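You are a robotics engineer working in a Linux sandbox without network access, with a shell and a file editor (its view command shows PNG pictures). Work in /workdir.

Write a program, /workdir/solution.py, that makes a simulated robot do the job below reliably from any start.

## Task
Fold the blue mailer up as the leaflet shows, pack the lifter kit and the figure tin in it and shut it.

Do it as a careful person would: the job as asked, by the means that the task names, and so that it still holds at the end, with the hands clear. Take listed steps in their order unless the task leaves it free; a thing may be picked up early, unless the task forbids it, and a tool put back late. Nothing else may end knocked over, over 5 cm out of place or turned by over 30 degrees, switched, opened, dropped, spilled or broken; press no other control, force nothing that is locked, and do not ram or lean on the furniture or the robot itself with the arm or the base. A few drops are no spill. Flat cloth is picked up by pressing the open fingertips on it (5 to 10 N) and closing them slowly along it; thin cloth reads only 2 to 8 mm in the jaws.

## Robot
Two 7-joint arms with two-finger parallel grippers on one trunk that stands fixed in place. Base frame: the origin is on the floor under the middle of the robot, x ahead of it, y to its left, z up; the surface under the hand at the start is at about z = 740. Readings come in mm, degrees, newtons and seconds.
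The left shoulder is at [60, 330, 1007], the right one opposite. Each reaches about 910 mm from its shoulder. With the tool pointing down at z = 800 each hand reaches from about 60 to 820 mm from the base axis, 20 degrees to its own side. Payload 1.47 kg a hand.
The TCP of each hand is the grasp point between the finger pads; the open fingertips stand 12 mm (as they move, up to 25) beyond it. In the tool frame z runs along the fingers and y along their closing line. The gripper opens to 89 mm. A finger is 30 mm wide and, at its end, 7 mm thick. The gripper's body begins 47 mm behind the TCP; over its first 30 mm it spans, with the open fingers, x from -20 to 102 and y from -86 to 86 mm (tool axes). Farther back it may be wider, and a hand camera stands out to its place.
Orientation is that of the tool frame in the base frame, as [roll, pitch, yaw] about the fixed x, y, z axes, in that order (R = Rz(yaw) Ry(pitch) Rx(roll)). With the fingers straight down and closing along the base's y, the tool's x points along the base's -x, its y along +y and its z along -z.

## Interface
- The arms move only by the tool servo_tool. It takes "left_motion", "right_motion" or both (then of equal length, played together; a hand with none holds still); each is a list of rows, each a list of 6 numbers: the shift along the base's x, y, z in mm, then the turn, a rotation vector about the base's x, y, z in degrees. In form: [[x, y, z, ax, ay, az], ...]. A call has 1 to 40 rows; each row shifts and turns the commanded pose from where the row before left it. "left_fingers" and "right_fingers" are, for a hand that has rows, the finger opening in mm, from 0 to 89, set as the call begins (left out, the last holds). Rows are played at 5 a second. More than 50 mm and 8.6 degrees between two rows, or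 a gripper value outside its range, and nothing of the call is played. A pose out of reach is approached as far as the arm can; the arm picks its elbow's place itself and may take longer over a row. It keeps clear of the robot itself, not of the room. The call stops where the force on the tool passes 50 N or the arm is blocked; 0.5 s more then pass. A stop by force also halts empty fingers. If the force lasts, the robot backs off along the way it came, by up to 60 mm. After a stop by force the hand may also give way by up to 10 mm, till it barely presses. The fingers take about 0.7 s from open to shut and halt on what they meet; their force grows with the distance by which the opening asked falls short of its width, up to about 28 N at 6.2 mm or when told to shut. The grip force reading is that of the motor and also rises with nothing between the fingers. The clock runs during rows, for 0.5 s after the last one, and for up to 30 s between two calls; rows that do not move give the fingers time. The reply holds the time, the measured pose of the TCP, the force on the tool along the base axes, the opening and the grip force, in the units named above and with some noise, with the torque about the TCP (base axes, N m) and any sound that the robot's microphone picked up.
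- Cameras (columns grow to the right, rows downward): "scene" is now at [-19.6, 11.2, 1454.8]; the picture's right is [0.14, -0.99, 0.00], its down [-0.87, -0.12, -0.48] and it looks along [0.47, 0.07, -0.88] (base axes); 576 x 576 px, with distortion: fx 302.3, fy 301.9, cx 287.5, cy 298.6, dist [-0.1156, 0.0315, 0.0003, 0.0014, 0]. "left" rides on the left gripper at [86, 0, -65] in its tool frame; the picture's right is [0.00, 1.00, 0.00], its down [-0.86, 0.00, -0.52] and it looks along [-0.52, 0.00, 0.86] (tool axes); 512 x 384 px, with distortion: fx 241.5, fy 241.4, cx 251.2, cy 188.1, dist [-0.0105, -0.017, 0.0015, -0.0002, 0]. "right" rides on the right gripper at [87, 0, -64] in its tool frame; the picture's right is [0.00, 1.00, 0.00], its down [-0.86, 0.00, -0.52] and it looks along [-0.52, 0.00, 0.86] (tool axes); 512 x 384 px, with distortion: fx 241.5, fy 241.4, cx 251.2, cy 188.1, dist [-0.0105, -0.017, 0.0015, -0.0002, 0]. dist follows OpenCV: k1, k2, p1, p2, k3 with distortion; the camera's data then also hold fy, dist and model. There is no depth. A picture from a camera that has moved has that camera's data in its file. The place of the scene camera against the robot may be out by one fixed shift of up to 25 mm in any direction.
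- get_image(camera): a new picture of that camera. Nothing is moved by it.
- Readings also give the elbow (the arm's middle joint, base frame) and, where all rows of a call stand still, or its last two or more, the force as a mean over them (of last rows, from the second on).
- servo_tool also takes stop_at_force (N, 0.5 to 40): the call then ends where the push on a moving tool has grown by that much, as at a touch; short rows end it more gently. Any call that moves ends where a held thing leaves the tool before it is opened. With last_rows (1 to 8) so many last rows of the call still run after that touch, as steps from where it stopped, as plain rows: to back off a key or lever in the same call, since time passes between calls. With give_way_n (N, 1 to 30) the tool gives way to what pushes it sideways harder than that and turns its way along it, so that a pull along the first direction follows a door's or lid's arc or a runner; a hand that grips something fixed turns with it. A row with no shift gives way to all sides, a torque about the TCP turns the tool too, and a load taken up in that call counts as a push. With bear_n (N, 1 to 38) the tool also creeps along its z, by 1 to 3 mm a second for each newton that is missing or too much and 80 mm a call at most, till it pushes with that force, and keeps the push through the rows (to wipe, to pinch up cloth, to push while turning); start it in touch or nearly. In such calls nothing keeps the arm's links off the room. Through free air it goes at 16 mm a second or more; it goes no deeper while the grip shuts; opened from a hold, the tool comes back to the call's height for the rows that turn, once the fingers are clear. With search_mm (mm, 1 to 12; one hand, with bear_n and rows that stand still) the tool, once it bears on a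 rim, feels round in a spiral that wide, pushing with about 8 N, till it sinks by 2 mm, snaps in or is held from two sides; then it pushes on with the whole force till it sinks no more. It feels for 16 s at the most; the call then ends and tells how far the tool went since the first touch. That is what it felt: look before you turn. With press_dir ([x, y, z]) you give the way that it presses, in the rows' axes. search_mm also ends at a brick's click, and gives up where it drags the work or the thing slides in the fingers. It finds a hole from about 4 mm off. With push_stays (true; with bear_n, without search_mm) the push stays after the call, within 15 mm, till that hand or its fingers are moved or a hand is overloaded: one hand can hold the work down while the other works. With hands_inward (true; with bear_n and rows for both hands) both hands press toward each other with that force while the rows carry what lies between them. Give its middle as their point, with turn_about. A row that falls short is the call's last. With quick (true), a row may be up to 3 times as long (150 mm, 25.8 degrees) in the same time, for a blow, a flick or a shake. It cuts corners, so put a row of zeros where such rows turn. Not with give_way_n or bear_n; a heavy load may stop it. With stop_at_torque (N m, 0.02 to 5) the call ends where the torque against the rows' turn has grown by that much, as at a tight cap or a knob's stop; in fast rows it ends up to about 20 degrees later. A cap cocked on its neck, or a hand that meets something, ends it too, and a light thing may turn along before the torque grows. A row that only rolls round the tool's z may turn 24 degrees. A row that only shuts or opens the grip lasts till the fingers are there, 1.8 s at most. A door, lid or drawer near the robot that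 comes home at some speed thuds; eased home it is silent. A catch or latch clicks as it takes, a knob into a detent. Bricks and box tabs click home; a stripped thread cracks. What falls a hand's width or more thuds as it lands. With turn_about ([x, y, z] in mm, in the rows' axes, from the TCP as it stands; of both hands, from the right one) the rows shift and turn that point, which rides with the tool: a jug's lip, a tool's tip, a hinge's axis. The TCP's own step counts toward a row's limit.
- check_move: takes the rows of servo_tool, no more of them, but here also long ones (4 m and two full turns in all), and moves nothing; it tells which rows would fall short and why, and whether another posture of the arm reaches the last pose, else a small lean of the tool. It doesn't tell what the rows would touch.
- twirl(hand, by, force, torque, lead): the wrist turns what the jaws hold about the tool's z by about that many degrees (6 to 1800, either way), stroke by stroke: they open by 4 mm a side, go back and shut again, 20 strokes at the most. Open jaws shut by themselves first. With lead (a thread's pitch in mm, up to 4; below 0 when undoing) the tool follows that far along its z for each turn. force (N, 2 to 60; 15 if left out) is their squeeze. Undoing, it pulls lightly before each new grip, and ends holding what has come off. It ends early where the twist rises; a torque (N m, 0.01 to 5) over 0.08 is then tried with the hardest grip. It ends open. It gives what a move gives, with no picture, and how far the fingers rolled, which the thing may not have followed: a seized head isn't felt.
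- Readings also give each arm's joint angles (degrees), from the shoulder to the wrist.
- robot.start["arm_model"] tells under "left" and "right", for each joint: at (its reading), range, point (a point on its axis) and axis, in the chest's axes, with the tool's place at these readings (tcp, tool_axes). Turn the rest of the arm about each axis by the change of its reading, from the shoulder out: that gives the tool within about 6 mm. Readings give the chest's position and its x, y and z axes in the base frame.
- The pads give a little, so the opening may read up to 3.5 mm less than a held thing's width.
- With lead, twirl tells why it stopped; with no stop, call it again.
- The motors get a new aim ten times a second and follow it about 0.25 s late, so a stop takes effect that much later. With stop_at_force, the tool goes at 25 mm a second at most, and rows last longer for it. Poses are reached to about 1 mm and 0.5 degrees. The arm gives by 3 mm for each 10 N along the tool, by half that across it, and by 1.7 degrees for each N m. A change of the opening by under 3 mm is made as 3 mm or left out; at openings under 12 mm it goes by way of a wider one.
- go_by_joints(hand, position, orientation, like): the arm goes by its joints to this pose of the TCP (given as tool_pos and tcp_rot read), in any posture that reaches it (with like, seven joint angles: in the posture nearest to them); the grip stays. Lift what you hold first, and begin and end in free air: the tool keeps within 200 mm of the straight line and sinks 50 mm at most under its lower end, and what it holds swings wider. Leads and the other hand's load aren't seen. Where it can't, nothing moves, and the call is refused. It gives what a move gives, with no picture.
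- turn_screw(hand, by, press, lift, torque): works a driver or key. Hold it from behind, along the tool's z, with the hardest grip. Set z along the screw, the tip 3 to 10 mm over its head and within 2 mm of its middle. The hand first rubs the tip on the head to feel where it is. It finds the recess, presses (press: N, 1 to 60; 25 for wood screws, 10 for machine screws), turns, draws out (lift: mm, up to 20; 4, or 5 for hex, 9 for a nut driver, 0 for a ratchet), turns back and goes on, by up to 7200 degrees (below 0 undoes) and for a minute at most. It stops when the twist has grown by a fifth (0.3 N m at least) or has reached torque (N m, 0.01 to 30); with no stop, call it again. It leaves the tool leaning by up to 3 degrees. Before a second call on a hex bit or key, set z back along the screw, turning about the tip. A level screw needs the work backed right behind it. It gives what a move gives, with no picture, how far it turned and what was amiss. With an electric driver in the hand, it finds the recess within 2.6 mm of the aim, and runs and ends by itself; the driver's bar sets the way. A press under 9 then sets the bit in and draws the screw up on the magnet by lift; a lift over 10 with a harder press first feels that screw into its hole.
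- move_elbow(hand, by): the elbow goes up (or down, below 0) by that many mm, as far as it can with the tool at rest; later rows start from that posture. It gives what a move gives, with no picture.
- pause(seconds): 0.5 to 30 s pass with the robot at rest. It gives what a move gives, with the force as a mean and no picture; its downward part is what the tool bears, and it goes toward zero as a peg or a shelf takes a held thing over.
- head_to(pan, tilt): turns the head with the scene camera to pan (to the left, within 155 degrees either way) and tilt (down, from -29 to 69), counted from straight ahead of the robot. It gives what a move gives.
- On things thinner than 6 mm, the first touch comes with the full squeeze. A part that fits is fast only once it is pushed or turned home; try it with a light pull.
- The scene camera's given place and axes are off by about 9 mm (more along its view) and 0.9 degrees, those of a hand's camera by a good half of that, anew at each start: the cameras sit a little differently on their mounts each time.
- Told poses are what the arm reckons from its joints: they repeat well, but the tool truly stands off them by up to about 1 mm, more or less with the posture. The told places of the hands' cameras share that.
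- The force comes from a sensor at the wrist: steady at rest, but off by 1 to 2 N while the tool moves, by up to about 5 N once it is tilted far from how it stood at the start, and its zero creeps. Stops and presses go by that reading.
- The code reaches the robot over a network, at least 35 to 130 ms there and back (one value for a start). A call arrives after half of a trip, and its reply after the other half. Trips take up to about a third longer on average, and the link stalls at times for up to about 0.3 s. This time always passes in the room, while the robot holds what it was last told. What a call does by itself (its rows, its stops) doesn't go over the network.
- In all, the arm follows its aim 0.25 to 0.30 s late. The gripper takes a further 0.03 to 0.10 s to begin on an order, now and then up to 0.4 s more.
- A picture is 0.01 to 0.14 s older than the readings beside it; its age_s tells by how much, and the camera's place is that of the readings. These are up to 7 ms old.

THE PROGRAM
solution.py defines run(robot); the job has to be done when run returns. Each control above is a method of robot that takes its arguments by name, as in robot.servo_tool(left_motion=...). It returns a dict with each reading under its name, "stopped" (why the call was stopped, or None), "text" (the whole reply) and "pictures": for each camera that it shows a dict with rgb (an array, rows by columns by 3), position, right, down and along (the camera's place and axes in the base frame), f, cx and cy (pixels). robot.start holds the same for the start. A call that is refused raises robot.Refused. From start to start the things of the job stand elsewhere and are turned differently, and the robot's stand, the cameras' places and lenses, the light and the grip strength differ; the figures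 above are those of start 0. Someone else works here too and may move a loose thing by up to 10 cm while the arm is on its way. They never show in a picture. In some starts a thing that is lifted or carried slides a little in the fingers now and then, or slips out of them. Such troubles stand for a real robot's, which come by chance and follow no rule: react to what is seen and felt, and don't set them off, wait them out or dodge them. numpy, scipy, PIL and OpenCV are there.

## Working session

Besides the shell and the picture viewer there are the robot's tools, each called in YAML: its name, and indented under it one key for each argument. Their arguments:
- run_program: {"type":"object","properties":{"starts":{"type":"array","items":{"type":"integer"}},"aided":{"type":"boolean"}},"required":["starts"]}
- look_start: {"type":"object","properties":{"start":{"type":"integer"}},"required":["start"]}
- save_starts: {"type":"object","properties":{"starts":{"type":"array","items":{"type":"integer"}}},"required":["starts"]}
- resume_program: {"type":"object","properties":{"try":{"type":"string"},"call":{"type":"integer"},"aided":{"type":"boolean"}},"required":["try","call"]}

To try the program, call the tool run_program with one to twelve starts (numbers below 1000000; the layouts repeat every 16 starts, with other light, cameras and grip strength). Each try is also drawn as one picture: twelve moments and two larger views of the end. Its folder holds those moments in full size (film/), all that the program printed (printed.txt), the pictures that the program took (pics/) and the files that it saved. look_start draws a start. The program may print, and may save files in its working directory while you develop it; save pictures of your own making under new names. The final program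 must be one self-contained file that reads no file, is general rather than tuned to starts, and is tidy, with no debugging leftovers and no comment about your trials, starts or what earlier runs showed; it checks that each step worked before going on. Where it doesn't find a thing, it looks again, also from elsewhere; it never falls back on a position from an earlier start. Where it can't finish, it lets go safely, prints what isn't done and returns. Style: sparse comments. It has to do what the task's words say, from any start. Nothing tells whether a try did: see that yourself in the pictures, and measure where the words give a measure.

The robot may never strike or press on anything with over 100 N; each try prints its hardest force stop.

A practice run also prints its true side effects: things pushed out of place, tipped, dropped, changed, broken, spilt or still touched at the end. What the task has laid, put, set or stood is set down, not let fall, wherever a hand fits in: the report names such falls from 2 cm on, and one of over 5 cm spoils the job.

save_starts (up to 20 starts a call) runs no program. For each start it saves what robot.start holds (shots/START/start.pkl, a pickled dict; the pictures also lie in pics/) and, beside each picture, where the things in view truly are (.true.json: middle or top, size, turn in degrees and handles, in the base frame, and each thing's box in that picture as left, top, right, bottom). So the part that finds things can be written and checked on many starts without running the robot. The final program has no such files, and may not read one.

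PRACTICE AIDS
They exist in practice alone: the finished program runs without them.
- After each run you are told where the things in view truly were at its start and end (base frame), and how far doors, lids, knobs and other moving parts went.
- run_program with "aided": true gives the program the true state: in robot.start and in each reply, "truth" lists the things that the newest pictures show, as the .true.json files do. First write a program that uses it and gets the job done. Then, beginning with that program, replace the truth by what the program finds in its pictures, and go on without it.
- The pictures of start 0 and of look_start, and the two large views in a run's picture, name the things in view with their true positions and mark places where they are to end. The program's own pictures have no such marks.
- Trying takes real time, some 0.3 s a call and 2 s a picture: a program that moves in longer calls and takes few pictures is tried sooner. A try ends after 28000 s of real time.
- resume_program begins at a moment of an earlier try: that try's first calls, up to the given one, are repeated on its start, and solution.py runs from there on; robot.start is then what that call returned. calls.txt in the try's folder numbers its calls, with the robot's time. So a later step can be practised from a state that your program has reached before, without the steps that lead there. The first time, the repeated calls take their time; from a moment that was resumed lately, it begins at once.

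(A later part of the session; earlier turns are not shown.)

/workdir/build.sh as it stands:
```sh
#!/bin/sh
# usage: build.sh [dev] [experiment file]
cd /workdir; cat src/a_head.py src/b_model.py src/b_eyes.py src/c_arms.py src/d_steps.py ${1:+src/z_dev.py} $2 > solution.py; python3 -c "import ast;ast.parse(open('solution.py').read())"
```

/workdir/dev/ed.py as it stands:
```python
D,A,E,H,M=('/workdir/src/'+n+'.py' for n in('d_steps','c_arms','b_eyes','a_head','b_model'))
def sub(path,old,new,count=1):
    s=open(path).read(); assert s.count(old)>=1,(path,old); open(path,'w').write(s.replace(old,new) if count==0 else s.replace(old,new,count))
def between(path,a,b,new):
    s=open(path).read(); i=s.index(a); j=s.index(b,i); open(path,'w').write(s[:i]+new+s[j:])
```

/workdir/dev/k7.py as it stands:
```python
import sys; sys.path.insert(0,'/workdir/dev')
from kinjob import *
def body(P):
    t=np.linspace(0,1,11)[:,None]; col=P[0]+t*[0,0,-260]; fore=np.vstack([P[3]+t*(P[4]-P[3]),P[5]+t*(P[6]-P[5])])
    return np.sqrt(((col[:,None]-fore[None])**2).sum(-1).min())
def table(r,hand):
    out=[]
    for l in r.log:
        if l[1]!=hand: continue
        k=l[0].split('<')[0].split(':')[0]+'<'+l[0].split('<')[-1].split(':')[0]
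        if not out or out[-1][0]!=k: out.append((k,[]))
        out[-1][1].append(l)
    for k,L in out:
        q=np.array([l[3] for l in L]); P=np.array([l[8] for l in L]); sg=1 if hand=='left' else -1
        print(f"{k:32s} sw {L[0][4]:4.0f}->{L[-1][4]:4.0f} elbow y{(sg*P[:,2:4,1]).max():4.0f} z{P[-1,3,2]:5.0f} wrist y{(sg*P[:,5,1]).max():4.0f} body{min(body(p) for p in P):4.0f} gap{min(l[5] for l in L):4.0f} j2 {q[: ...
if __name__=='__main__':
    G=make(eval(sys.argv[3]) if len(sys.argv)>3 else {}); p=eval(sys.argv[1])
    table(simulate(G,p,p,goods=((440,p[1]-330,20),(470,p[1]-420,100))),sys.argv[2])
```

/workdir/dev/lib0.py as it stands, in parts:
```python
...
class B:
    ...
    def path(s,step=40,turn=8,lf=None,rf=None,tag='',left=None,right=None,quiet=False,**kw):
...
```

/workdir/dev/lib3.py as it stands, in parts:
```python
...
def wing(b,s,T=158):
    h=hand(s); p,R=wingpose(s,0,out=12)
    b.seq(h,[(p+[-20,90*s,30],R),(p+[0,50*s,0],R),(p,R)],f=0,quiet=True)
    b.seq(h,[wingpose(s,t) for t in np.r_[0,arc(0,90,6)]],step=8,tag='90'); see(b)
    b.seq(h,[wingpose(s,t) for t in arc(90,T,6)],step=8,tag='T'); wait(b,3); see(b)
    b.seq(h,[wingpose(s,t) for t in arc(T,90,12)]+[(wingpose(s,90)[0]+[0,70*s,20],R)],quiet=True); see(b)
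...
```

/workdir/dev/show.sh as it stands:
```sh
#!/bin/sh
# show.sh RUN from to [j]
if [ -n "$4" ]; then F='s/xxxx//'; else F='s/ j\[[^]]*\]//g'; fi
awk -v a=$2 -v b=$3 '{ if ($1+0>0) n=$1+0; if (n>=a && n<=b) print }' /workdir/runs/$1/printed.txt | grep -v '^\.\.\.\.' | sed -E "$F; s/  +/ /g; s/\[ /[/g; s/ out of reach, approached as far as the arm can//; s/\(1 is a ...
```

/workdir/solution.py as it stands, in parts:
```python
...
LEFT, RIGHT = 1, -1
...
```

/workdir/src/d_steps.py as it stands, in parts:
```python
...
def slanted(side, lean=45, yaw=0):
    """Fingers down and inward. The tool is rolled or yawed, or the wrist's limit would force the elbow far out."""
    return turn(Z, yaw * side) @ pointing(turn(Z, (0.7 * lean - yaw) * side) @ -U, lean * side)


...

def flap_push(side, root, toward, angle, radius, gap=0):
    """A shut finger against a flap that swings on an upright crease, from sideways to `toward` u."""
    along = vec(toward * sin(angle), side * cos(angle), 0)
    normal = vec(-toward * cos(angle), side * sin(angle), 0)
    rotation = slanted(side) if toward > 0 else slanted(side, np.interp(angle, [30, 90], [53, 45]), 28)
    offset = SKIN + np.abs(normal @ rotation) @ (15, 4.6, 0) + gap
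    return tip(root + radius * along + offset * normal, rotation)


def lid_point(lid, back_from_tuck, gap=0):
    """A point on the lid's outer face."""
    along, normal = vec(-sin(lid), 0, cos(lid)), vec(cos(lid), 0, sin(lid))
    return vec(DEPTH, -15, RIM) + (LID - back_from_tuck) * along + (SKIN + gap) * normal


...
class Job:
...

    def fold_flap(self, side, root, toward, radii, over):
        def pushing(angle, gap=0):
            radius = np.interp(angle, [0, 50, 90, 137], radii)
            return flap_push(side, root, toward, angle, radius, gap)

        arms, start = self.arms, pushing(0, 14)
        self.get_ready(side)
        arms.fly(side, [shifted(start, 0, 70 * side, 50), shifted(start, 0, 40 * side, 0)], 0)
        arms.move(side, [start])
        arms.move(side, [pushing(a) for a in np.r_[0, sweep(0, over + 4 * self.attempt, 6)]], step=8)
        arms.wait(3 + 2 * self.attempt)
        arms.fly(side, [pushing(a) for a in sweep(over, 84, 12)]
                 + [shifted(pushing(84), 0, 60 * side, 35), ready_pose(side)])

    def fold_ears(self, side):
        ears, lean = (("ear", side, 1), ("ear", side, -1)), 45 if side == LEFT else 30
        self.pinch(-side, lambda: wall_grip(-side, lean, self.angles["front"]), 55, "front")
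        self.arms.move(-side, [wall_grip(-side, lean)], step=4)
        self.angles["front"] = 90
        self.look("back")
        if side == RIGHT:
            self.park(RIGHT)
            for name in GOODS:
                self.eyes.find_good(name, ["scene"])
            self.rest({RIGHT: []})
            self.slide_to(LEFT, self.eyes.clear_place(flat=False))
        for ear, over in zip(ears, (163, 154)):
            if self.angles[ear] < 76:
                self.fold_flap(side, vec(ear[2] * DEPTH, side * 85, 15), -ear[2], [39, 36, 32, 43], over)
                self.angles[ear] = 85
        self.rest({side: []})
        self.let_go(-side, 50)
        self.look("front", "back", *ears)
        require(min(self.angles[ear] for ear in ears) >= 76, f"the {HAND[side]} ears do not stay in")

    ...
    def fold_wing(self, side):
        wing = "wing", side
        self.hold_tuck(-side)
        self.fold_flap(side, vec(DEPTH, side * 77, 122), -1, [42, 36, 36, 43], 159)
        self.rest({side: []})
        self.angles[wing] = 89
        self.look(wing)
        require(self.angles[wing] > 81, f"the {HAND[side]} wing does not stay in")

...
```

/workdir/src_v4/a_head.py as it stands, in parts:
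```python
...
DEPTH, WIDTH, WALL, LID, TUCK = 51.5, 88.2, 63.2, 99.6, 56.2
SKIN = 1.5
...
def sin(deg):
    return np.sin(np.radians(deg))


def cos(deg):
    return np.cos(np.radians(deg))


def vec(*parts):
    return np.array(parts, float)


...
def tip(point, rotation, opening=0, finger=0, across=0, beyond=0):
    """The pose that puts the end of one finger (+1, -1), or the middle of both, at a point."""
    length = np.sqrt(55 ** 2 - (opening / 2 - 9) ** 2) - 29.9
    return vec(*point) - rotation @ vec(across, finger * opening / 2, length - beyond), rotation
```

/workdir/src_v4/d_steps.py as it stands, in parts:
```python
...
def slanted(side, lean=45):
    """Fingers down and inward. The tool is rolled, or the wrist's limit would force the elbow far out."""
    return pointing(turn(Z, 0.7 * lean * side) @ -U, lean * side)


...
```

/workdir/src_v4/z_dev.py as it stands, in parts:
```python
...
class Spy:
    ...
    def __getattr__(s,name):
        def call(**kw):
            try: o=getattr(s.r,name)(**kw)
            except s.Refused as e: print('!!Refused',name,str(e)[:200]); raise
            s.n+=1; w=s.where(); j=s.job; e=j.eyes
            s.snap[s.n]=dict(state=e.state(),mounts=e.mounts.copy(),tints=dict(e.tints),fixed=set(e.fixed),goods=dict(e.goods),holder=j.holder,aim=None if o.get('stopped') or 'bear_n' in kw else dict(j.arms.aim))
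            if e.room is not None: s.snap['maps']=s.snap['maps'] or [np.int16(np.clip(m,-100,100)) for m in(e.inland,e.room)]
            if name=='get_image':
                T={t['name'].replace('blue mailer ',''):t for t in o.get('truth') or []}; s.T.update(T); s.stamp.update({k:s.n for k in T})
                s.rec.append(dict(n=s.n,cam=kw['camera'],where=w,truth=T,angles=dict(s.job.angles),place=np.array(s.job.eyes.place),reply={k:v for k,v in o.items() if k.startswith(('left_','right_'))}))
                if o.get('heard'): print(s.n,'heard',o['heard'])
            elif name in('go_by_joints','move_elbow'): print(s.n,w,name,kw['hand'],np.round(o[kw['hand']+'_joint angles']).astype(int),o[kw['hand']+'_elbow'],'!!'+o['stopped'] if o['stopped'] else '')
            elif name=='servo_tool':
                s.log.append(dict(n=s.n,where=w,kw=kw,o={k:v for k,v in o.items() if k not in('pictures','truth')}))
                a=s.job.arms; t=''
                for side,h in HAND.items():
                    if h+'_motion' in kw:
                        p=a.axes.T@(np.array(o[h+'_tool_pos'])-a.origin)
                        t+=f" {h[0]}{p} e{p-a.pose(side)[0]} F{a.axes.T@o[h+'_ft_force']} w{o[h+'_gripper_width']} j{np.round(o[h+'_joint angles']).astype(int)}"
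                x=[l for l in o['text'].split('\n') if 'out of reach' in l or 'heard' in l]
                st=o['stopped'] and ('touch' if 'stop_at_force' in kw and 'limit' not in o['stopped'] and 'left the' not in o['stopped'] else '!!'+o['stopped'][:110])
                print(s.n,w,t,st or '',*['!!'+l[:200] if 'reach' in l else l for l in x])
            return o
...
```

```bash
cd /workdir; sed -i 's/^for yaw,tw,lean in.*/for yaw,tw,lean in((10,31.4,52),(12,30.4,52),(30,20,50),(30,21.4,52)):/' dev/wc2.py; python3 dev/wc2.py; python3 - <<'E'
import sys; sys.path.insert(0,'dev')
from ed import *
sub(D,"(0.7 * lean - yaw) * side","(0.7 * lean - yaw / 2) * side")
sub(D,"The tool is rolled or yawed, or the wrist's","The tool is rolled, or the wrist's")
between(D,"def flap_push(","def lid_point",'''def flap_push(rotation, side, root, toward, angle, radius, gap=0):
    """A shut finger against a flap that swings on an upright crease, from sideways to `toward` u."""
    along = vec(toward * sin(angle), side * cos(angle), 0)
    normal = vec(-toward * cos(angle), side * sin(angle), 0)
    offset = SKIN + np.abs(normal @ rotation) @ (15, 4.6, 0) + gap
    return tip(root + radius * along + offset * normal, rotation)


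''')
sub(D,"def fold_flap(self, side, root, toward, radii, over):","def fold_flap(self, side, rotation, root, toward, radii, over):")
sub(D,"return flap_push(side, root,","return flap_push(rotation, side, root,")
sub(D,'''        for ear, over in zip(ears, (163, 154)):
            if self.angles[ear] < 76:
                self.fold_flap(side, vec(ear[2] * DEPTH, side * 85, 15), -ear[2], [39, 36, 32, 43], over)
''','''        # At the back ear the hand leans further, so that its knuckle passes the lid's wing.
        ways = (slanted(side, 52, 11), [40, 38, 32, 43], 163), (slanted(side), [36, 30, 32, 43], 154)
        for ear, (rotation, radii, over) in zip(ears, ways):
            if self.angles[ear] < 76:
                self.fold_flap(side, rotation, vec(ear[2] * DEPTH, side * 85, 15), -ear[2], radii, over)
''')
sub(D,"self.fold_flap(side, vec(DEPTH, side * 77, 122)","self.fold_flap(side, slanted(side, 50, 30), vec(DEPTH, side * 77, 122)")
E
export OMP_NUM_THREADS=1; python3 dev/k7.py "(420,140,2)" left | grep -E "fold_flap<|roll_side<"
```

```text
yaw 10 twist 31.4 lean 52
  ear 72 [13, 14, 19, 24, 28, 30, 31, 30, 27, 24, 21, 21, 20, 12] front 11 low 5.7
  ear 80 [23, 15, 16, 17, 21, 23, 25, 24, 21, 18, 13, 11, 9, 1] front 11 low 5.7
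  ear 85 [29, 20, 17, 17, 17, 19, 20, 19, 17, 14, 9, 4, 3, -17] front 11 low 5.7
  wing    [33, 34, 34, 35, 35, 35, 34, 32, 29, 25, 19, 9, -2] other [116, 90, 79, 69]
yaw 12 twist 30.4 lean 52
  ear 72 [12, 15, 20, 25, 29, 31, 33, 31, 29, 26, 23, 22, 21, 12] front 9 low 5.8
  ear 80 [22, 14, 16, 18, 22, 24, 26, 25, 23, 19, 15, 13, 11, 2] front 9 low 5.8
  ear 85 [28, 19, 17, 17, 17, 20, 21, 20, 18, 15, 10, 6, 4, -17] front 9 low 5.8
  wing    [33, 34, 34, 35, 35, 35, 34, 32, 29, 26, 21, 10, 0] other [116, 91, 79, 69]
yaw 30 twist 20 lean 50
  ear 72 [9, 19, 25, 30, 34, 37, 39, 38, 36, 33, 29, 25, 21, 12] front -23 low 7.7
  ear 80 [8, 10, 16, 21, 25, 29, 32, 32, 31, 29, 27, 25, 20, 11] front -23 low 7.7
  ear 85 [14, 8, 10, 15, 20, 23, 26, 26, 26, 23, 21, 23, 18, 9] front -23 low 7.7
  wing    [31, 31, 32, 32, 33, 34, 35, 35, 33, 30, 24, 15, 5] other [115, 92, 75, 66]
yaw 30 twist 21.4 lean 52
  ear 72 [12, 22, 27, 32, 35, 37, 39, 38, 36, 33, 29, 25, 21, 12] front -22 low 7.2
  ear 80 [11, 13, 18, 23, 28, 32, 35, 35, 34, 32, 29, 25, 19, 11] front -22 low 7.2
  ear 85 [16, 11, 13, 17, 22, 26, 29, 29, 28, 26, 23, 23, 18, 9] front -22 low 7.2
  wing    [31, 32, 32, 32, 33, 34, 35, 35, 33, 30, 24, 18, 8] other [118, 95, 78, 69]
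fold_flap<fold_ears              sw   37->  39 elbow y 567 z 1247 wrist y 514 body 225 gap 335 j2   53 j7 -175 
fold_flap<fold_ears              sw   38->  44 elbow y 548 z 1230 wrist y 518 body 189 gap 326 j2   46 j7 -175 
roll_side<insist                 sw   36->  15 elbow y 558 z 1296 wrist y 521 body 210 gap 219 j2   46 j7 -175 
roll_side<insist                 sw   12->  11 elbow y 395 z 1301 wrist y 340 body 277 gap 440 j2   15 j7 -102 
fold_flap<fold_wing              sw   39->  37 elbow y 530 z 1253 wrist y 512 body 168 gap 303 j2   45 j7 -169 
```

```bash
cd /workdir; python3 - <<'E'
import sys; sys.path.insert(0,'dev')
from ed import *
sub('/workdir/src/z_dev.py','''j{np.round(o[h+'_joint angles']).astype(int)}"''','''j{np.round(o[h+'_joint angles']).astype(int)}"+(f" ELB{o['left_elbow'][1]:.0f}" if side==LEFT and o['left_elbow'][1]>565 else '')''')
E
./build.sh dev; grep -c "" solution.py
```

```text
1302
```

run_program:
  starts: [227,248,240,245]
  aided: true

```text
start 227: the program ran to its end; ended at 465 s after 291 calls; force stops 0; side effects: none; picture: runs/058_start227/film.png
truly, at the start (base frame, mm): blue mailer middle [330.0, 93.0, 741.0], turned -83.0 degrees; lifter kit middle [479.0, -245.0, 759.0], turned -9.0 degrees; blue mailer inside top [334.0, 94.0, 743.0], turned -83.0 degrees; figure tin middle [459.0, -343.0, 758.0], turned -16.0 degrees; blue mailer back wall middle [413.0, 103.0, 741.0], turned to -0.0 degrees (shut 90.0, open 0.0); blue mailer lid middle [494.0, 112.0, 741.0], turned to -0.0 degrees (shut 90.0, open 0.0); swap goods board middle [469.0, -294.0, 745.0], turned -12.0 degrees; blue mailer right lid wing middle [505.0, 13.0, 741.0], turned to 0.0 degrees (shut 90.0, open 0.0); blue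 mailer right back ear middle [424.0, -4.0, 741.0], turned to 0.0 degrees (shut 90.0, open 0.0); blue mailer left lid wing middle [482.0, 212.0, 741.0], turned to 0.0 degrees (shut 90.0, open 0.0); blue mailer tuck flap middle [571.0, 121.0, 741.0], turned to -0.0 degrees (shut 90.0, open 0.0); blue mailer left back ear middle [399.0, 210.0, 741.0], turned to 0.0 degrees (shut 90.0, open 0.0); blue mailer right inner wall middle [352.0, -94.0, 741.0], turned to -0.0 degrees (shut 90.0, open 0.0); blue mailer right wall top middle [348.0, -61.0, 741.0], turned to -0.0 degrees (shut 90.0, open 0.0); blue mailer right outer wall middle [344.0, -26.0, 741.0], turned to -0.0 degrees (shut 90.0, open 0.0); blue mailer left outer wall middle [316.0, 212.0, 741.0], turned to -0.0 degrees (shut 90.0, open 0.0)
truly, at the end (base frame, mm): blue mailer middle [408.0, 128.0, 741.0], turned -87.0 degrees; lifter kit middle [479.0, -245.0, 759.0], turned -9.0 degrees; blue mailer inside top [412.0, 128.0, 743.0], turned -87.0 degrees; figure tin middle [459.0, -343.0, 758.0], turned -16.0 degrees; blue mailer left lid wing middle [433.0, 206.0, 854.0], turned to 89.2 degrees (shut 90.0, open 0.0); blue mailer left wall top middle [404.0, 213.0, 804.0], turned to 91.9 degrees (shut 90.0, open 0.0); blue mailer right lid wing middle [440.0, 52.0, 854.0], turned to 89.3 degrees (shut 90.0, open 0.0); blue mailer left front ear middle [375.0, 212.0, 772.0], turned to 89.4 degrees (shut 90.0, open 0.0); blue mailer left outer wall middle [404.0, 216.0, 773.0], turned to 89.6 degrees (shut 90.0, open 0.0); blue mailer left inner wall middle [405.0, 209.0, 774.0], turned to 87.4 degrees (shut 90.0, open 0.0); blue mailer tuck flap middle [459.0, 130.0, 932.0], turned to -0.1 degrees (shut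 90.0, open 0.0); blue mailer right wall top middle [412.0, 43.0, 804.0], turned to 90.6 degrees (shut 90.0, open 0.0); blue mailer lid middle [459.0, 130.0, 854.0], turned to 0.6 degrees (shut 90.0, open 0.0); blue mailer right outer wall middle [412.0, 39.0, 773.0], turned to 89.6 degrees (shut 90.0, open 0.0); blue mailer right front ear middle [383.0, 42.0, 772.0], turned to 89.4 degrees (shut 90.0, open 0.0); blue mailer right inner wall middle [412.0, 47.0, 774.0], turned to 88.7 degrees (shut 90.0, open 0.0)
truly, parts that move: blue mailer back wall turns from 90 (shut) to 0 (open) degrees: -0 at the start, -0 to 143.4 on the way, 89.9 at the end; blue mailer lid turns from 90 (shut) to 0 (open) degrees: -0 at the start, -0.6 to 2.1 on the way, 0.6 at the end; blue mailer right lid wing turns from 90 (shut) to 0 (open) degrees: 0 at the start, 0 to 157.4 on the way, 89.3 at the end; blue mailer right back ear turns from 90 (shut) to 0 (open) degrees: 0 at the start, -15 to 158.9 on the way, 89.4 at the end; blue mailer left lid wing turns from 90 (shut) to 0 (open) degrees: 0 at the start, 0 to 156.8 on the way, 89.2 at the end; blue mailer tuck flap turns from 90 (shut) to 0 (open) degrees: -0 at the start, -0.3 to 1.9 on the way, -0.1 at the end; blue mailer left back ear turns from 90 (shut) to 0 (open) degrees: 0 at the start, -15 to 158.3 on the way, 89.4 at the end; blue mailer right inner wall turns from 90 (shut) to 0 (open) degrees: -0 at the start, -0 to 108.8 on the way, 88.7 at the end
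 87  104  146  -36   74 -125] ELB602 
289 rest:734<retreat:772  l[-33.2 212.1 196. ] e[ -2.6  42.1 -74. ] F[ 0.8 -0.   0. ] w60.0 j[-123   87  104  146  -35   75 -126] ELB602 !!stopped in row 2 (left hand): the arm was blocked (forearm on something outside); the commanded pose is now th
Trouble: stopped in row 2 (left hand): the arm was blocked (forearm on something outside); the commanded pose is now the measured one
290 let_go:758<retreat:772  l[-34.  211.4 195.9] e[-0.8 -0.7 -0.1] F[ 0.5 -0.   0.3] w80.0 j[-123   87  104  146  -35   75 -126] ELB602 
291 rest:734<retreat:772  l[-36.7 210.9 198.4] e[ -3.   40.9 -71.6] F[ 0.7 -0.3  0.1] w80.0 j[-123   88  105  146  -35   76 -126] ELB602 !!stopped in row 2 (left hand): the arm was blocked (forearm on something outside); the commanded pose is now th
Not done (stopped in row 2 (left hand): the arm was blocked (forearm on something outside); the commanded pose is now the measured one): left wing, tuck flap, packing the kit, packing the tin, shutting the lid
.....................................................................................................................................................................................................................................................................................................................................................................................................................................................................................................................................................................................................................................................................................................................................................................................................................................................................................................................................................................................................................................................................................................................................................................................................................................................................................................................................................................................................................................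...................................................................................................

start 248: the program ran to its end; ended at 488 s after 292 calls; force stops 0; side effects: none; picture: runs/058_start248/film.png
truly, at the start (base frame, mm): blue mailer middle [369.0, 71.0, 741.0], turned -116.0 degrees; lifter kit middle [434.0, -287.0, 759.0], turned 78.0 degrees; blue mailer inside top [373.0, 70.0, 743.0], turned -116.0 degrees; figure tin middle [530.0, -313.0, 758.0], turned 71.0 degrees; blue mailer left outer wall middle [421.0, 180.0, 741.0], turned to -0.0 degrees (shut 90.0, open 0.0); blue mailer left back ear middle [489.0, 133.0, 741.0], turned to 0.0 degrees (shut 90.0, open 0.0); blue mailer left wall top middle [436.0, 211.0, 741.0], turned to -0.0 degrees (shut 90.0, open 0.0); blue mailer left inner wall middle [451.0, 242.0, 741.0], turned to -0.0 degrees (shut 90.0, open 0.0); blue mailer back wall middle [444.0, 35.0, 741.0], turned to -0.0 degrees (shut 90.0, open 0.0); blue mailer left front ear middle [342.0, 204.0, 741.0], turned to -0.0 degrees (shut 90.0, open 0.0); blue mailer left lid wing middle [561.0, 91.0, 741.0], turned to 0.0 degrees (shut 90.0, open 0.0); blue mailer front wall middle [295.0, 107.0, 741.0], turned to 0.0 degrees (shut 90.0, open 0.0); blue mailer lid middle [518.0, 0.0, 741.0], turned to -0.0 degrees (shut 90.0, open 0.0); blue mailer right back ear middle [396.0, -61.0, 741.0], turned to 0.0 degrees (shut 90.0, open 0.0); blue mailer right outer wall middle [317.0, -37.0, 741.0], turned to -0.0 degrees (shut 90.0, open 0.0); blue mailer tuck flap middle [588.0, -33.0, 741.0], turned to -0.0 degrees (shut 90.0, open 0.0)
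truly, at the end (base frame, mm): blue mailer middle [410.0, 129.0, 741.0], turned -87.0 degrees; lifter kit middle [434.0, -287.0, 759.0], turned 78.0 degrees; blue mailer inside top [414.0, 129.0, 743.0], turned -87.0 degrees; figure tin middle [530.0, -313.0, 758.0], turned 71.0 degrees; blue mailer left lid wing middle [435.0, 207.0, 854.0], turned to 90.9 degrees (shut 90.0, open 0.0); blue mailer left wall top middle [406.0, 214.0, 804.0], turned to 91.1 degrees (shut 90.0, open 0.0); blue mailer right lid wing middle [442.0, 52.0, 854.0], turned to 87.7 degrees (shut 90.0, open 0.0); blue mailer left outer wall middle [406.0, 217.0, 773.0], turned to 89.6 degrees (shut 90.0, open 0.0); blue mailer left front ear middle [377.0, 213.0, 772.0], turned to 89.4 degrees (shut 90.0, open 0.0); blue mailer left inner wall middle [406.0, 210.0, 774.0], turned to 88.2 degrees (shut 90.0, open 0.0); blue mailer tuck flap middle [461.0, 131.0, 932.0], turned to -0.1 degrees (shut 90.0, open 0.0); blue mailer right wall top middle [414.0, 44.0, 804.0], turned to 91.9 degrees (shut 90.0, open 0.0); blue mailer lid middle [461.0, 131.0, 854.0], turned to 0.4 degrees (shut 90.0, open 0.0); blue mailer right outer wall middle [414.0, 41.0, 773.0], turned to 89.6 degrees (shut 90.0, open 0.0); blue mailer right front ear middle [385.0, 43.0, 772.0], turned to 89.4 degrees (shut 90.0, open 0.0); blue mailer right inner wall middle [414.0, 48.0, 774.0], turned to 87.4 degrees (shut 90.0, open 0.0)
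truly, parts that move: blue mailer left outer wall turns from 90 (shut) to 0 (open) degrees: -0 at the start, -0 to 90.4 on the way, 89.6 at the end; blue mailer left back ear turns from 90 (shut) to 0 (open) degrees: 0 at the start, -15.8 to 157.4 on the way, 89.4 at the end; blue mailer left wall top turns from 90 (shut) to 0 (open) degrees: -0 at the start, -0 to 97.6 on the way, 91.1 at the end; blue mailer left inner wall turns from 90 (shut) to 0 (open) degrees: -0 at the start, -0 to 109.1 on the way, 88.2 at the end; blue mailer back wall turns from 90 (shut) to 0 (open) degrees: -0 at the start, -0 to 143.5 on the way, 89.9 at the end; blue mailer left front ear turns from 90 (shut) to 0 (open) degrees: -0 at the start, -23.7 to 151.9 on the way, 89.4 at the end; blue mailer left lid wing turns from 90 (shut) to 0 (open) degrees: 0 at the start, 0 to 159.5 on the way, 90.9 at the end; blue mailer front wall turns from 90 (shut) to 0 (open) degrees: 0 at the start, -19.2 to 146.8 on the way, 89.4 at the end
-123   87  104  146  -36   73 -125] ELB602 
290 rest:734<retreat:772  l[-30.5 213.3 196.6] e[  0.6  43.3 -73.4] F[0.  0.3 0.4] w59.9 j[-123   87  104  146  -36   74 -125] ELB602 !!stopped in row 2 (left hand): the arm was blocked (forearm on something outside); the commanded pose is now th
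Trouble: stopped in row 2 (left hand): the arm was blocked (forearm on something outside); the commanded pose is now the measured one
291 let_go:758<retreat:772  l[-31.  213.  196.4] e[-0.5 -0.4 -0.2] F[ 0.6  0.2 -0.1] w79.9 j[-123   87  104  146  -36   74 -125] ELB602 
292 rest:734<retreat:772  l[-34.9 211.6 199.6] e[ -1.8  41.6 -70.4] F[0.3 0.4 0.2] w79.9 j[-124   88  105  146  -35   74 -126] ELB602 !!stopped in row 2 (left hand): the arm was blocked (forearm on something outside); the commanded pose is now th
Not done (stopped in row 2 (left hand): the arm was blocked (forearm on something outside); the commanded pose is now the measured one): left wing, tuck flap, packing the kit, packing the tin, shutting the lid
........................................................................................................................................................................................................................................................................................................................................................................................................................................................................................................................................................................................................................................................................................................................................................................................................................................................................................................................................................................................................................................................................................................................................................................................................................................................................................................................................................................................................................................................................................................................................

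start 240: the program ran to its end; ended at 233 s after 159 calls; force stops 0; side effects: none; picture: runs/058_start240/film.png
truly, at the start (base frame, mm): blue mailer middle [329.0, 153.0, 741.0], turned -63.0 degrees; lifter kit middle [471.0, -110.0, 759.0], turned -58.0 degrees; blue mailer inside top [333.0, 155.0, 743.0], turned -63.0 degrees; figure tin middle [384.0, -159.0, 758.0], turned -65.0 degrees; blue mailer back wall middle [404.0, 191.0, 741.0], turned to -0.0 degrees (shut 90.0, open 0.0); swap goods board middle [428.0, -134.0, 745.0], turned -61.0 degrees; blue mailer lid middle [476.0, 228.0, 741.0], turned to -0.0 degrees (shut 90.0, open 0.0); blue mailer left back ear middle [354.0, 286.0, 741.0], turned to 0.0 degrees (shut 90.0, open 0.0); blue mailer left lid wing middle [431.0, 317.0, 741.0], turned to 0.0 degrees (shut 90.0, open 0.0); blue mailer left outer wall middle [275.0, 261.0, 741.0], turned to -0.0 degrees (shut 90.0, open 0.0); blue mailer right back ear middle [451.0, 94.0, 741.0], turned to 0.0 degrees (shut 90.0, open 0.0); blue mailer tuck flap middle [546.0, 263.0, 741.0], turned to -0.0 degrees (shut 90.0, open 0.0); blue mailer right lid wing middle [521.0, 138.0, 741.0], turned to 0.0 degrees (shut 90.0, open 0.0); blue mailer right inner wall middle [414.0, -15.0, 741.0], turned to -0.0 degrees (shut 90.0, open 0.0); blue mailer left wall top middle [260.0, 292.0, 741.0], turned to -0.0 degrees (shut 90.0, open 0.0); blue mailer right wall top middle [399.0, 15.0, 741.0], turned to -0.0 degrees (shut 90.0, open 0.0)
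truly, at the end (base frame, mm): blue mailer middle [364.0, 185.0, 742.0], turned -86.0 degrees; lifter kit middle [471.0, -110.0, 759.0], turned -58.0 degrees; blue mailer inside top [368.0, 185.0, 743.0], turned -86.0 degrees; figure tin middle [384.0, -159.0, 758.0], turned -65.0 degrees; blue mailer left lid wing middle [423.0, 290.0, 853.0], turned to 0.1 degrees (shut 90.0, open 0.0); blue mailer right lid wing middle [438.0, 90.0, 853.0], turned to 0.1 degrees (shut 90.0, open 0.0); blue mailer tuck flap middle [440.0, 191.0, 930.0], turned to 1.0 degrees (shut 90.0, open 0.0); blue mailer right front ear middle [314.0, 74.0, 771.0], turned to -8.8 degrees (shut 90.0, open 0.0); blue mailer left front ear middle [298.0, 287.0, 771.0], turned to -8.8 degrees (shut 90.0, open 0.0); blue mailer left back ear middle [413.0, 296.0, 771.0], turned to -2.8 degrees (shut 90.0, open 0.0); blue mailer left inner wall middle [350.0, 373.0, 742.0], turned to -0.0 degrees (shut 90.0, open 0.0); blue mailer lid middle [431.0, 190.0, 853.0], turned to 1.3 degrees (shut 90.0, open 0.0); blue mailer right inner wall middle [378.0, -3.0, 743.0], turned to 1.2 degrees (shut 90.0, open 0.0); blue mailer left wall top middle [352.0, 339.0, 742.0], turned to 0.0 degrees (shut 90.0, open 0.0); blue mailer right back ear middle [429.0, 82.0, 771.0], turned to -2.8 degrees (shut 90.0, open 0.0); blue mailer right wall top middle [376.0, 30.0, 742.0], turned to 0.8 degrees (shut 90.0, open 0.0)
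truly, parts that move: blue mailer back wall turns from 90 (shut) to 0 (open) degrees: -0 at the start, -0 to 143.5 on the way, 81.5 at the end; blue mailer lid turns from 90 (shut) to 0 (open) degrees: -0 at the start, -0.2 to 3 on the way, 1.3 at the end; blue mailer left back ear turns from 90 (shut) to 0 (open) degrees: 0 at the start, -15.5 to 0.1 on the way, -2.8 at the end; blue mailer left lid wing turns from 90 (shut) to 0 (open) degrees: 0 at the start, 0 to 0.1 on the way, 0.1 at the end; blue mailer left outer wall turns from 90 (shut) to 0 (open) degrees: -0 at the start, -0 to 0.2 on the way, 0 at the end; blue mailer right back ear turns from 90 (shut) to 0 (open) degrees: 0 at the start, -15.5 to 0.2 on the way, -2.8 at the end; blue mailer tuck flap turns from 90 (shut) to 0 (open) degrees: -0 at the start, -0 to 1 on the way, 1 at the end; blue mailer right lid wing turns from 90 (shut) to 0 (open) degrees: 0 at the start, 0 to 0.1 on the way, 0.1 at the end
 0.1 0.2] q [550  59] front*=84/84  0s
155 pinch:753<fold_ears:946  l[-62.2  68.2 119.5] e[-4.7 28.2 59.8] F[ 0.1 -0.3 -0.3] w54.9 j[-165   47  158  178   21   42 -104]  !!left hand out of reach, approached as far as the arm can: row 2 (row 2: the arm would meet the robot's body; short by 21.0 mm and 0.0 degrees)
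Trouble: a pose is out of the arm's reach
156 let_go:758<retreat:772  l[-62.2  68.2 119.5] e[0. 0. 0.] F[ 0.1 -0.4 -0.3] w74.9 j[-165   47  158  178   21   42 -104] 
157 rest:734<retreat:772  l[-68.6 170.3 269.4] e[-0.4  0.3 -0.6] F[ 0.2 -0.4 -0.3] w74.9 j[-157   70  139  154   -9   80  -84] 
158 rest:736<retreat:772 go_by_joints left [-144   39  112  136   15   84 -114] [-51.0, 468.9, 1246.1] 
159 rest:737<retreat:772  l[ -5.2 200.9 260. ] e[-0.3  0.  -0.2] F[-0.  -0.2  0. ] w88.9 j[-144   40  112  136   15   84 -114] 
Not done (it has not worked in four attempts): right ears, left ears, left wall, right wall, right wing, left wing, tuck flap, packing the kit, packing the tin, shutting the lid
........................................................................................................................................................................................................................................................................................................................................................................................................................................................................................................................................................................................................................................................................................................................................................................................................................................................................................................................................................................................................................................................................................................................................................................................................................................................................................................................................................................................................................................................................................................................................

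start 245: the program ran to its end; ended at 622 s after 383 calls; force stops 0; side effects: none; picture: runs/058_start245/film.png
truly, at the start (base frame, mm): blue mailer middle [508.0, 207.0, 741.0], turned -109.0 degrees; lifter kit middle [552.0, -245.0, 759.0], turned -133.0 degrees; blue mailer inside top [512.0, 206.0, 743.0], turned -109.0 degrees; figure tin middle [482.0, -174.0, 758.0], turned -140.0 degrees; swap goods board middle [517.0, -209.0, 745.0], turned -136.0 degrees; blue mailer right inner wall middle [446.0, 29.0, 741.0], turned to -0.0 degrees (shut 90.0, open 0.0); blue mailer right wall top middle [458.0, 61.0, 741.0], turned to -0.0 degrees (shut 90.0, open 0.0); blue mailer front wall middle [430.0, 234.0, 741.0], turned to 0.0 degrees (shut 90.0, open 0.0); blue mailer right outer wall middle [469.0, 94.0, 741.0], turned to -0.0 degrees (shut 90.0, open 0.0); blue mailer right front ear middle [396.0, 132.0, 741.0], turned to -0.0 degrees (shut 90.0, open 0.0); blue mailer left front ear middle [466.0, 336.0, 741.0], turned to -0.0 degrees (shut 90.0, open 0.0); blue mailer right back ear middle [550.0, 79.0, 741.0], turned to 0.0 degrees (shut 90.0, open 0.0); blue mailer left outer wall middle [547.0, 321.0, 741.0], turned to -0.0 degrees (shut 90.0, open 0.0); blue mailer right lid wing middle [631.0, 59.0, 741.0], turned to 0.0 degrees (shut 90.0, open 0.0); blue mailer left wall top middle [559.0, 354.0, 741.0], turned to -0.0 degrees (shut 90.0, open 0.0); blue mailer back wall middle [587.0, 180.0, 741.0], turned to -0.0 degrees (shut 90.0, open 0.0)
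truly, at the end (base frame, mm): blue mailer left wall top middle [432.0, 244.0, 805.0], turned to 89.7 degrees (shut 90.0, open 0.0); blue mailer right wall top middle [435.0, 74.0, 805.0], turned to 89.5 degrees (shut 90.0, open 0.0); blue mailer left lid wing middle [433.0, 237.0, 779.0], turned to 89.0 degrees (shut 90.0, open 0.0); blue mailer left outer wall middle [432.0, 248.0, 773.0], turned to 89.6 degrees (shut 90.0, open 0.0); blue mailer right outer wall middle [435.0, 71.0, 773.0], turned to 89.6 degrees (shut 90.0, open 0.0); blue mailer right lid wing middle [436.0, 84.0, 779.0], turned to 93.5 degrees (shut 90.0, open 0.0); blue mailer left inner wall middle [432.0, 241.0, 774.0], turned to 89.7 degrees (shut 90.0, open 0.0); blue mailer right inner wall middle [434.0, 78.0, 774.0], turned to 89.8 degrees (shut 90.0, open 0.0); blue mailer lid middle [433.0, 159.0, 802.0], turned to 91.2 degrees (shut 90.0, open 0.0); blue mailer front wall middle [381.0, 158.0, 773.0], turned to 89.2 degrees (shut 90.0, open 0.0); blue mailer back wall middle [484.0, 160.0, 773.0], turned to 91.1 degrees (shut 90.0, open 0.0); swap goods board middle [517.0, -209.0, 745.0], turned -136.0 degrees
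truly, parts that move: blue mailer right inner wall turns from 90 (shut) to 0 (open) degrees: -0 at the start, -0 to 109.4 on the way, 89.8 at the end; blue mailer right wall top turns from 90 (shut) to 0 (open) degrees: -0 at the start, -0 to 99.2 on the way, 89.5 at the end; blue mailer front wall turns from 90 (shut) to 0 (open) degrees: 0 at the start, -19.3 to 146.2 on the way, 89.2 at the end; blue mailer right outer wall turns from 90 (shut) to 0 (open) degrees: -0 at the start, -0 to 90.4 on the way, 89.6 at the end; blue mailer right front ear turns from 90 (shut) to 0 (open) degrees: -0 at the start, -22 to 152.3 on the way, 89.4 at the end; blue mailer left front ear turns from 90 (shut) to 0 (open) degrees: -0 at the start, -22 to 152.3 on the way, 89.4 at the end; blue mailer right back ear turns from 90 (shut) to 0 (open) degrees: 0 at the start, -15.4 to 158.6 on the way, 89.4 at the end; blue mailer left outer wall turns from 90 (shut) to 0 (open) degrees: -0 at the start, -0 to 90.4 on the way, 89.6 at the end
-18] 
372 tuck_in:1176<shut:1186  r[-38.1  -0.1 101.2] e[-0.1 -0.1  0.1] F[-1.1  0.1  1.1] w0.0 j[ 17  42  50  94 -36  60 -14] 
373 tuck_in:1177<shut:1186  r[-38.2  -0.2  86.2] e[-0.1 -0.1  1. ] F[-0.9 -0.2  3.7] w0.0 j[ 17  43  48  95 -37  59 -13] 
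375 rest:734<shut:1187  r[ -30.1 -150.1  219. ] e[-0.1 -0.1 -1. ] F[-1.2  0.1 -0.8] w0.0 j[-24   9  72 115  -9  63 -40] 
376 rest:736<shut:1187 go_by_joints right [-78  57 106 146 -12  26 -57] [156.9, -552.9, 1178.0] 
377 rest:737<shut:1187  r[ -23.1 -199.7  260.3] e[ 0.5  0.1 -0.3] F[-1.1  0.1  0. ] w88.7 j[-78  57 106 146 -12  26 -57] 
378 rest:734<shut:1188  l[  2.2 198.8 167. ] e[-0.4  0.1 -5.4] F[-2.4 -1.4  1.8] w9.3 j[-99  23  70 131  33  73 -42] 
379 rest:736<shut:1188 go_by_joints left [-128   32  104  130   21   78 -114] [10.9, 475.8, 1261.9] 
380 rest:737<shut:1188  l[-16.5 200.5 260. ] e[0.7 0.1 0.1] F[-2.  -1.2  1.9] w88.7 j[-128   32  104  130   21   78 -114] 
383 LOOK shut:1190 [432.7 159.5   0.8] err [-0.3  0.5 -0.2] q [547   4] lid*=90/91  1s
........................................................................................................................................................................................................................................................................................................................................................................................................................................................................................................................................................................................................................................................................................................................................................................................................................................................................................................................................................................................................................................................................................................................................................................................................................................................................................................................................................................................................................................................................................................................................
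```

```bash
cd /workdir; W=170 dev/show.sh 058_start227 266 287 j; echo; grep -h ELB runs/058_start248/printed.txt | sed -E 's/  +/ /g; s/ e\[.*j\[/ j[/' | cut -c1-120 | head -20; grep -E "PLACE|Trouble" runs/058_*/printed.txt | cut -c1-150
```

```text
267 LOOK confirm:724<fold_wing:1041 [406.9 128.1 2.6] err [-0.1 0.1 0.6] q [435 12] 0s
268 pinch:753<fold_wing:1041 r[52.1 -35.6 214.7] e[0.1 -0.6 -1.3] F[-0.1 0.1 0.7] w69.9 j[-26 32 74 114 -12 37 -44] 
269 pinch:754<fold_wing:1041 r[52.1 -35.8 214.7] e[0.1 -0.8 -1.3] F[0.2 0.1 0.4] w2.9 j[-26 32 74 114 -12 37 -44] 
270 hold_tuck:979<fold_wing:1041 r[51.8 -35.9 214.7] e[0.3 -0.9 -1.3] F[0.4 0.2 0.6] w2.9 j[-26 31 74 114 -12 37 -44] 
273 LOOK hold_tuck:981<fold_wing:1041 [408. 127.8 2.9] err [-0. -0.2 -0.1] q [426 11] 0s
274 get_ready:740<fold_wing:1042 go_by_joints left [-136 43 111 147 5 63 -162] [-40.8, 495.0, 1233.0] 
275 fold_flap:937<fold_wing:1042 l[70.8 175.2 137.6] e[-0.2 0.1 -0.1] F[0.3 -0. 0.2] w0.0 j[-114 48 95 156 5 17 -154] 
276 fold_flap:938<fold_wing:1042 l[70.8 135. 137.2] e[-0.2 -0.2 -0.5] F[0.3 0.1 0.1] w0.0 j[-108 46 96 158 9 10 -152] 
277 fold_flap:939<fold_wing:1042 l[16.4 56.8 137.9] e[-0.2 -0.1 0.2] F[-0.5 1.3 0.2] w0.0 j[-101 64 83 160 -86 13 -71] ELB600 
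279 fold_flap:941<fold_wing:1042 l[-22.3 214.5 189.2] e[1.7 -5.5 -0.8] F[0.3 0.1 0.3] w0.0 j[-123 87 103 146 -37 72 -125] ELB602 !!stopped in row 13 (left hand): the arm 
Trouble: stopped in row 13 (left hand): the arm was blocked (forearm on something outside); the commanded pose is now the measured one
280 let_go:758<retreat:772 r[50.2 -35.4 214.7] e[-0.2 0.6 -0.1] F[0.1 0.2 0.2] w22.9 j[-26 31 74 114 -12 37 -44] 
281 rest:734<retreat:772 r[49.5 -169.3 268.8] e[-0.5 0.7 -1.2] F[0. 0.3 0.4] w22.9 j[-67 33 103 123 -9 49 -54] 
282 rest:736<retreat:772 go_by_joints right [-89 60 111 152 -9 29 -60] [113.0, -572.1, 1171.9] 
283 rest:737<retreat:772 r[-29.7 -198.9 260. ] e[0.8 -0.3 0.5] F[-0.1 0.2 0.2] w88.4 j[-89 59 112 152 -9 29 -60] 
284 let_go:758<retreat:772 l[-22.2 215.1 189.1] e[0. 0.6 -0.1] F[0.3 -0. 0.2] w20.0 j[-123 87 103 146 -37 72 -125] ELB602 
285 rest:734<retreat:772 l[-26.1 214.4 191.7] e[-0.8 44.4 -78.3] F[0.2 -0.2 0.4] w20.0 j[-123 87 104 146 -36 73 -125] ELB602 !!stopped in row 2 (left hand): the arm was b
Trouble: stopped in row 2 (left hand): the arm was blocked (forearm on something outside); the commanded pose is now the measured one
286 let_go:758<retreat:772 l[-26.2 214.6 191.7] e[-0.1 0.2 0. ] F[0.2 -0.2 0.4] w40.0 j[-123 87 104 146 -36 73 -125] ELB602 
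287 rest:734<retreat:772 l[-29.1 213.3 194. ] e[-0.8 43.3 -76. ] F[0.5 -0. 0.1] w40.0 j[-123 87 104 146 -36 74 -125] ELB602 !!stopped in row 2 (left hand): the arm was bl
Trouble: stopped in row 2 (left hand): the arm was blocked (forearm on something outside); the commanded pose is now the measured one

148 fold_flap:937<fold_ears:960 l[ 77.4 183. 29.4] j[ -91 62 66 138 -12 30 -157] ELB599 
149 fold_flap:938<fold_ears:960 l[ 77.6 144. 29.9] j[ -87 62 66 141 -12 24 -153] ELB595 
150 fold_flap:939<fold_ears:960 l[21.2 66.7 30.8] j[ -83 59 66 155 -14 8 -148] ELB585 
154 fold_flap:937<fold_ears:960 l[-82.4 179.1 31.7] j[-120 54 75 161 -27 38 -157] ELB568 
155 fold_flap:938<fold_ears:960 l[-82.1 138.3 32.9] j[-114 53 75 165 -28 31 -152] ELB572 
156 fold_flap:939<fold_ears:960 l[-17.4 71.2 33.1] j[ -87 54 70 156 -25 19 -142] ELB575 
182 roll_side:1008 l[-24.2 229.2 28.1] j[-112 58 72 148 -26 45 -158] ELB587 
184 roll_side:1010 l[-24.9 139.4 126.1] j[-118 56 96 156 -17 44 -144] ELB568 
185 roll_side:1011 l[-37.4 135.8 114.1] j[-119 56 95 159 -18 43 -145] ELB567 
278 fold_flap:939<fold_wing:1042 l[ 16.2 57.1 138.1] j[-101 63 83 160 -86 13 -71] ELB599 
280 fold_flap:941<fold_wing:1042 l[-21.6 213.6 189.4] j[-123 87 103 147 -38 71 -125] ELB602 !!stopped in row 13 (left ha
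285 let_go:758<retreat:772 l[-21.6 213.6 189.2] j[-123 87 103 147 -38 71 -125] ELB602 
286 rest:734<retreat:772 l[-24.2 214.7 191.5] j[-123 87 103 147 -37 72 -125] ELB602 !!stopped in row 2 (left hand): the 
287 let_go:758<retreat:772 l[-24.2 214.7 191.6] j[-123 87 103 147 -37 72 -125] ELB602 
288 rest:734<retreat:772 l[-27.6 213.7 195.2] j[-123 87 104 147 -36 73 -125] ELB602 !!stopped in row 2 (left hand): the 
289 let_go:758<retreat:772 l[-27.6 214.2 195. ] j[-123 87 104 146 -36 73 -125] ELB602 
290 rest:734<retreat:772 l[-30.5 213.3 196.6] j[-123 87 104 146 -36 74 -125] ELB602 !!stopped in row 2 (left hand): the 
291 let_go:758<retreat:772 l[-31. 213. 196.4] j[-123 87 104 146 -36 74 -125] ELB602 
292 rest:734<retreat:772 l[-34.9 211.6 199.6] j[-124 88 105 146 -35 74 -126] ELB602 !!stopped in row 2 (left hand): the 
runs/058_start227/printed.txt:PLACE True [335.   91.    6.9] -> [370. 120.   2.]
runs/058_start227/printed.txt:PLACE False [370.2 115.    3.3] -> [410. 130.   2.]
runs/058_start227/printed.txt:Trouble: stopped in row 13 (left hand): the arm was blocked (forearm on something outside); the commanded pose is now th
runs/058_start227/printed.txt:Trouble: stopped in row 2 (left hand): the arm was blocked (forearm on something outside); the commanded pose is now the
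runs/058_start227/printed.txt:Trouble: stopped in row 2 (left hand): the arm was blocked (forearm on something outside); the commanded pose is now the
runs/058_start227/printed.txt:Trouble: stopped in row 2 (left hand): the arm was blocked (forearm on something outside); the commanded pose is now the
runs/058_start240/printed.txt:PLACE True [337.6 153.6  26.7] -> [370. 190.   4.]
runs/058_start240/printed.txt:Trouble: a pose is out of the arm's reach
runs/058_start240/printed.txt:Trouble: a pose is out of the arm's reach
runs/058_start240/printed.txt:Trouble: a pose is out of the arm's reach
runs/058_start240/printed.txt:Trouble: a pose is out of the arm's reach
runs/058_start245/printed.txt:PLACE True [513.4 201.1 -19.2] -> [430. 160.   2.]
runs/058_start245/printed.txt:PLACE False [431.9 153.4   2.4] -> [430. 160.   2.]
runs/058_start248/printed.txt:PLACE True [371.  65. -25.] -> [390. 120.   2.]
runs/058_start248/printed.txt:PLACE False [387.1 117.6   3.4] -> [410. 130.   2.]
runs/058_start248/printed.txt:Trouble: stopped in row 13 (left hand): the arm was blocked (forearm on something outside); the commanded pose is now th
runs/058_start248/printed.txt:Trouble: stopped in row 2 (left hand): the arm was blocked; the commanded pose is now the measured one
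runs/058_start248/printed.txt:Trouble: stopped in row 2 (left hand): the arm was blocked (forearm on something outside); the commanded pose is now the
runs/058_start248/printed.txt:Trouble: stopped in row 2 (left hand): the arm was blocked (forearm on something outside); the commanded pose is now the
```

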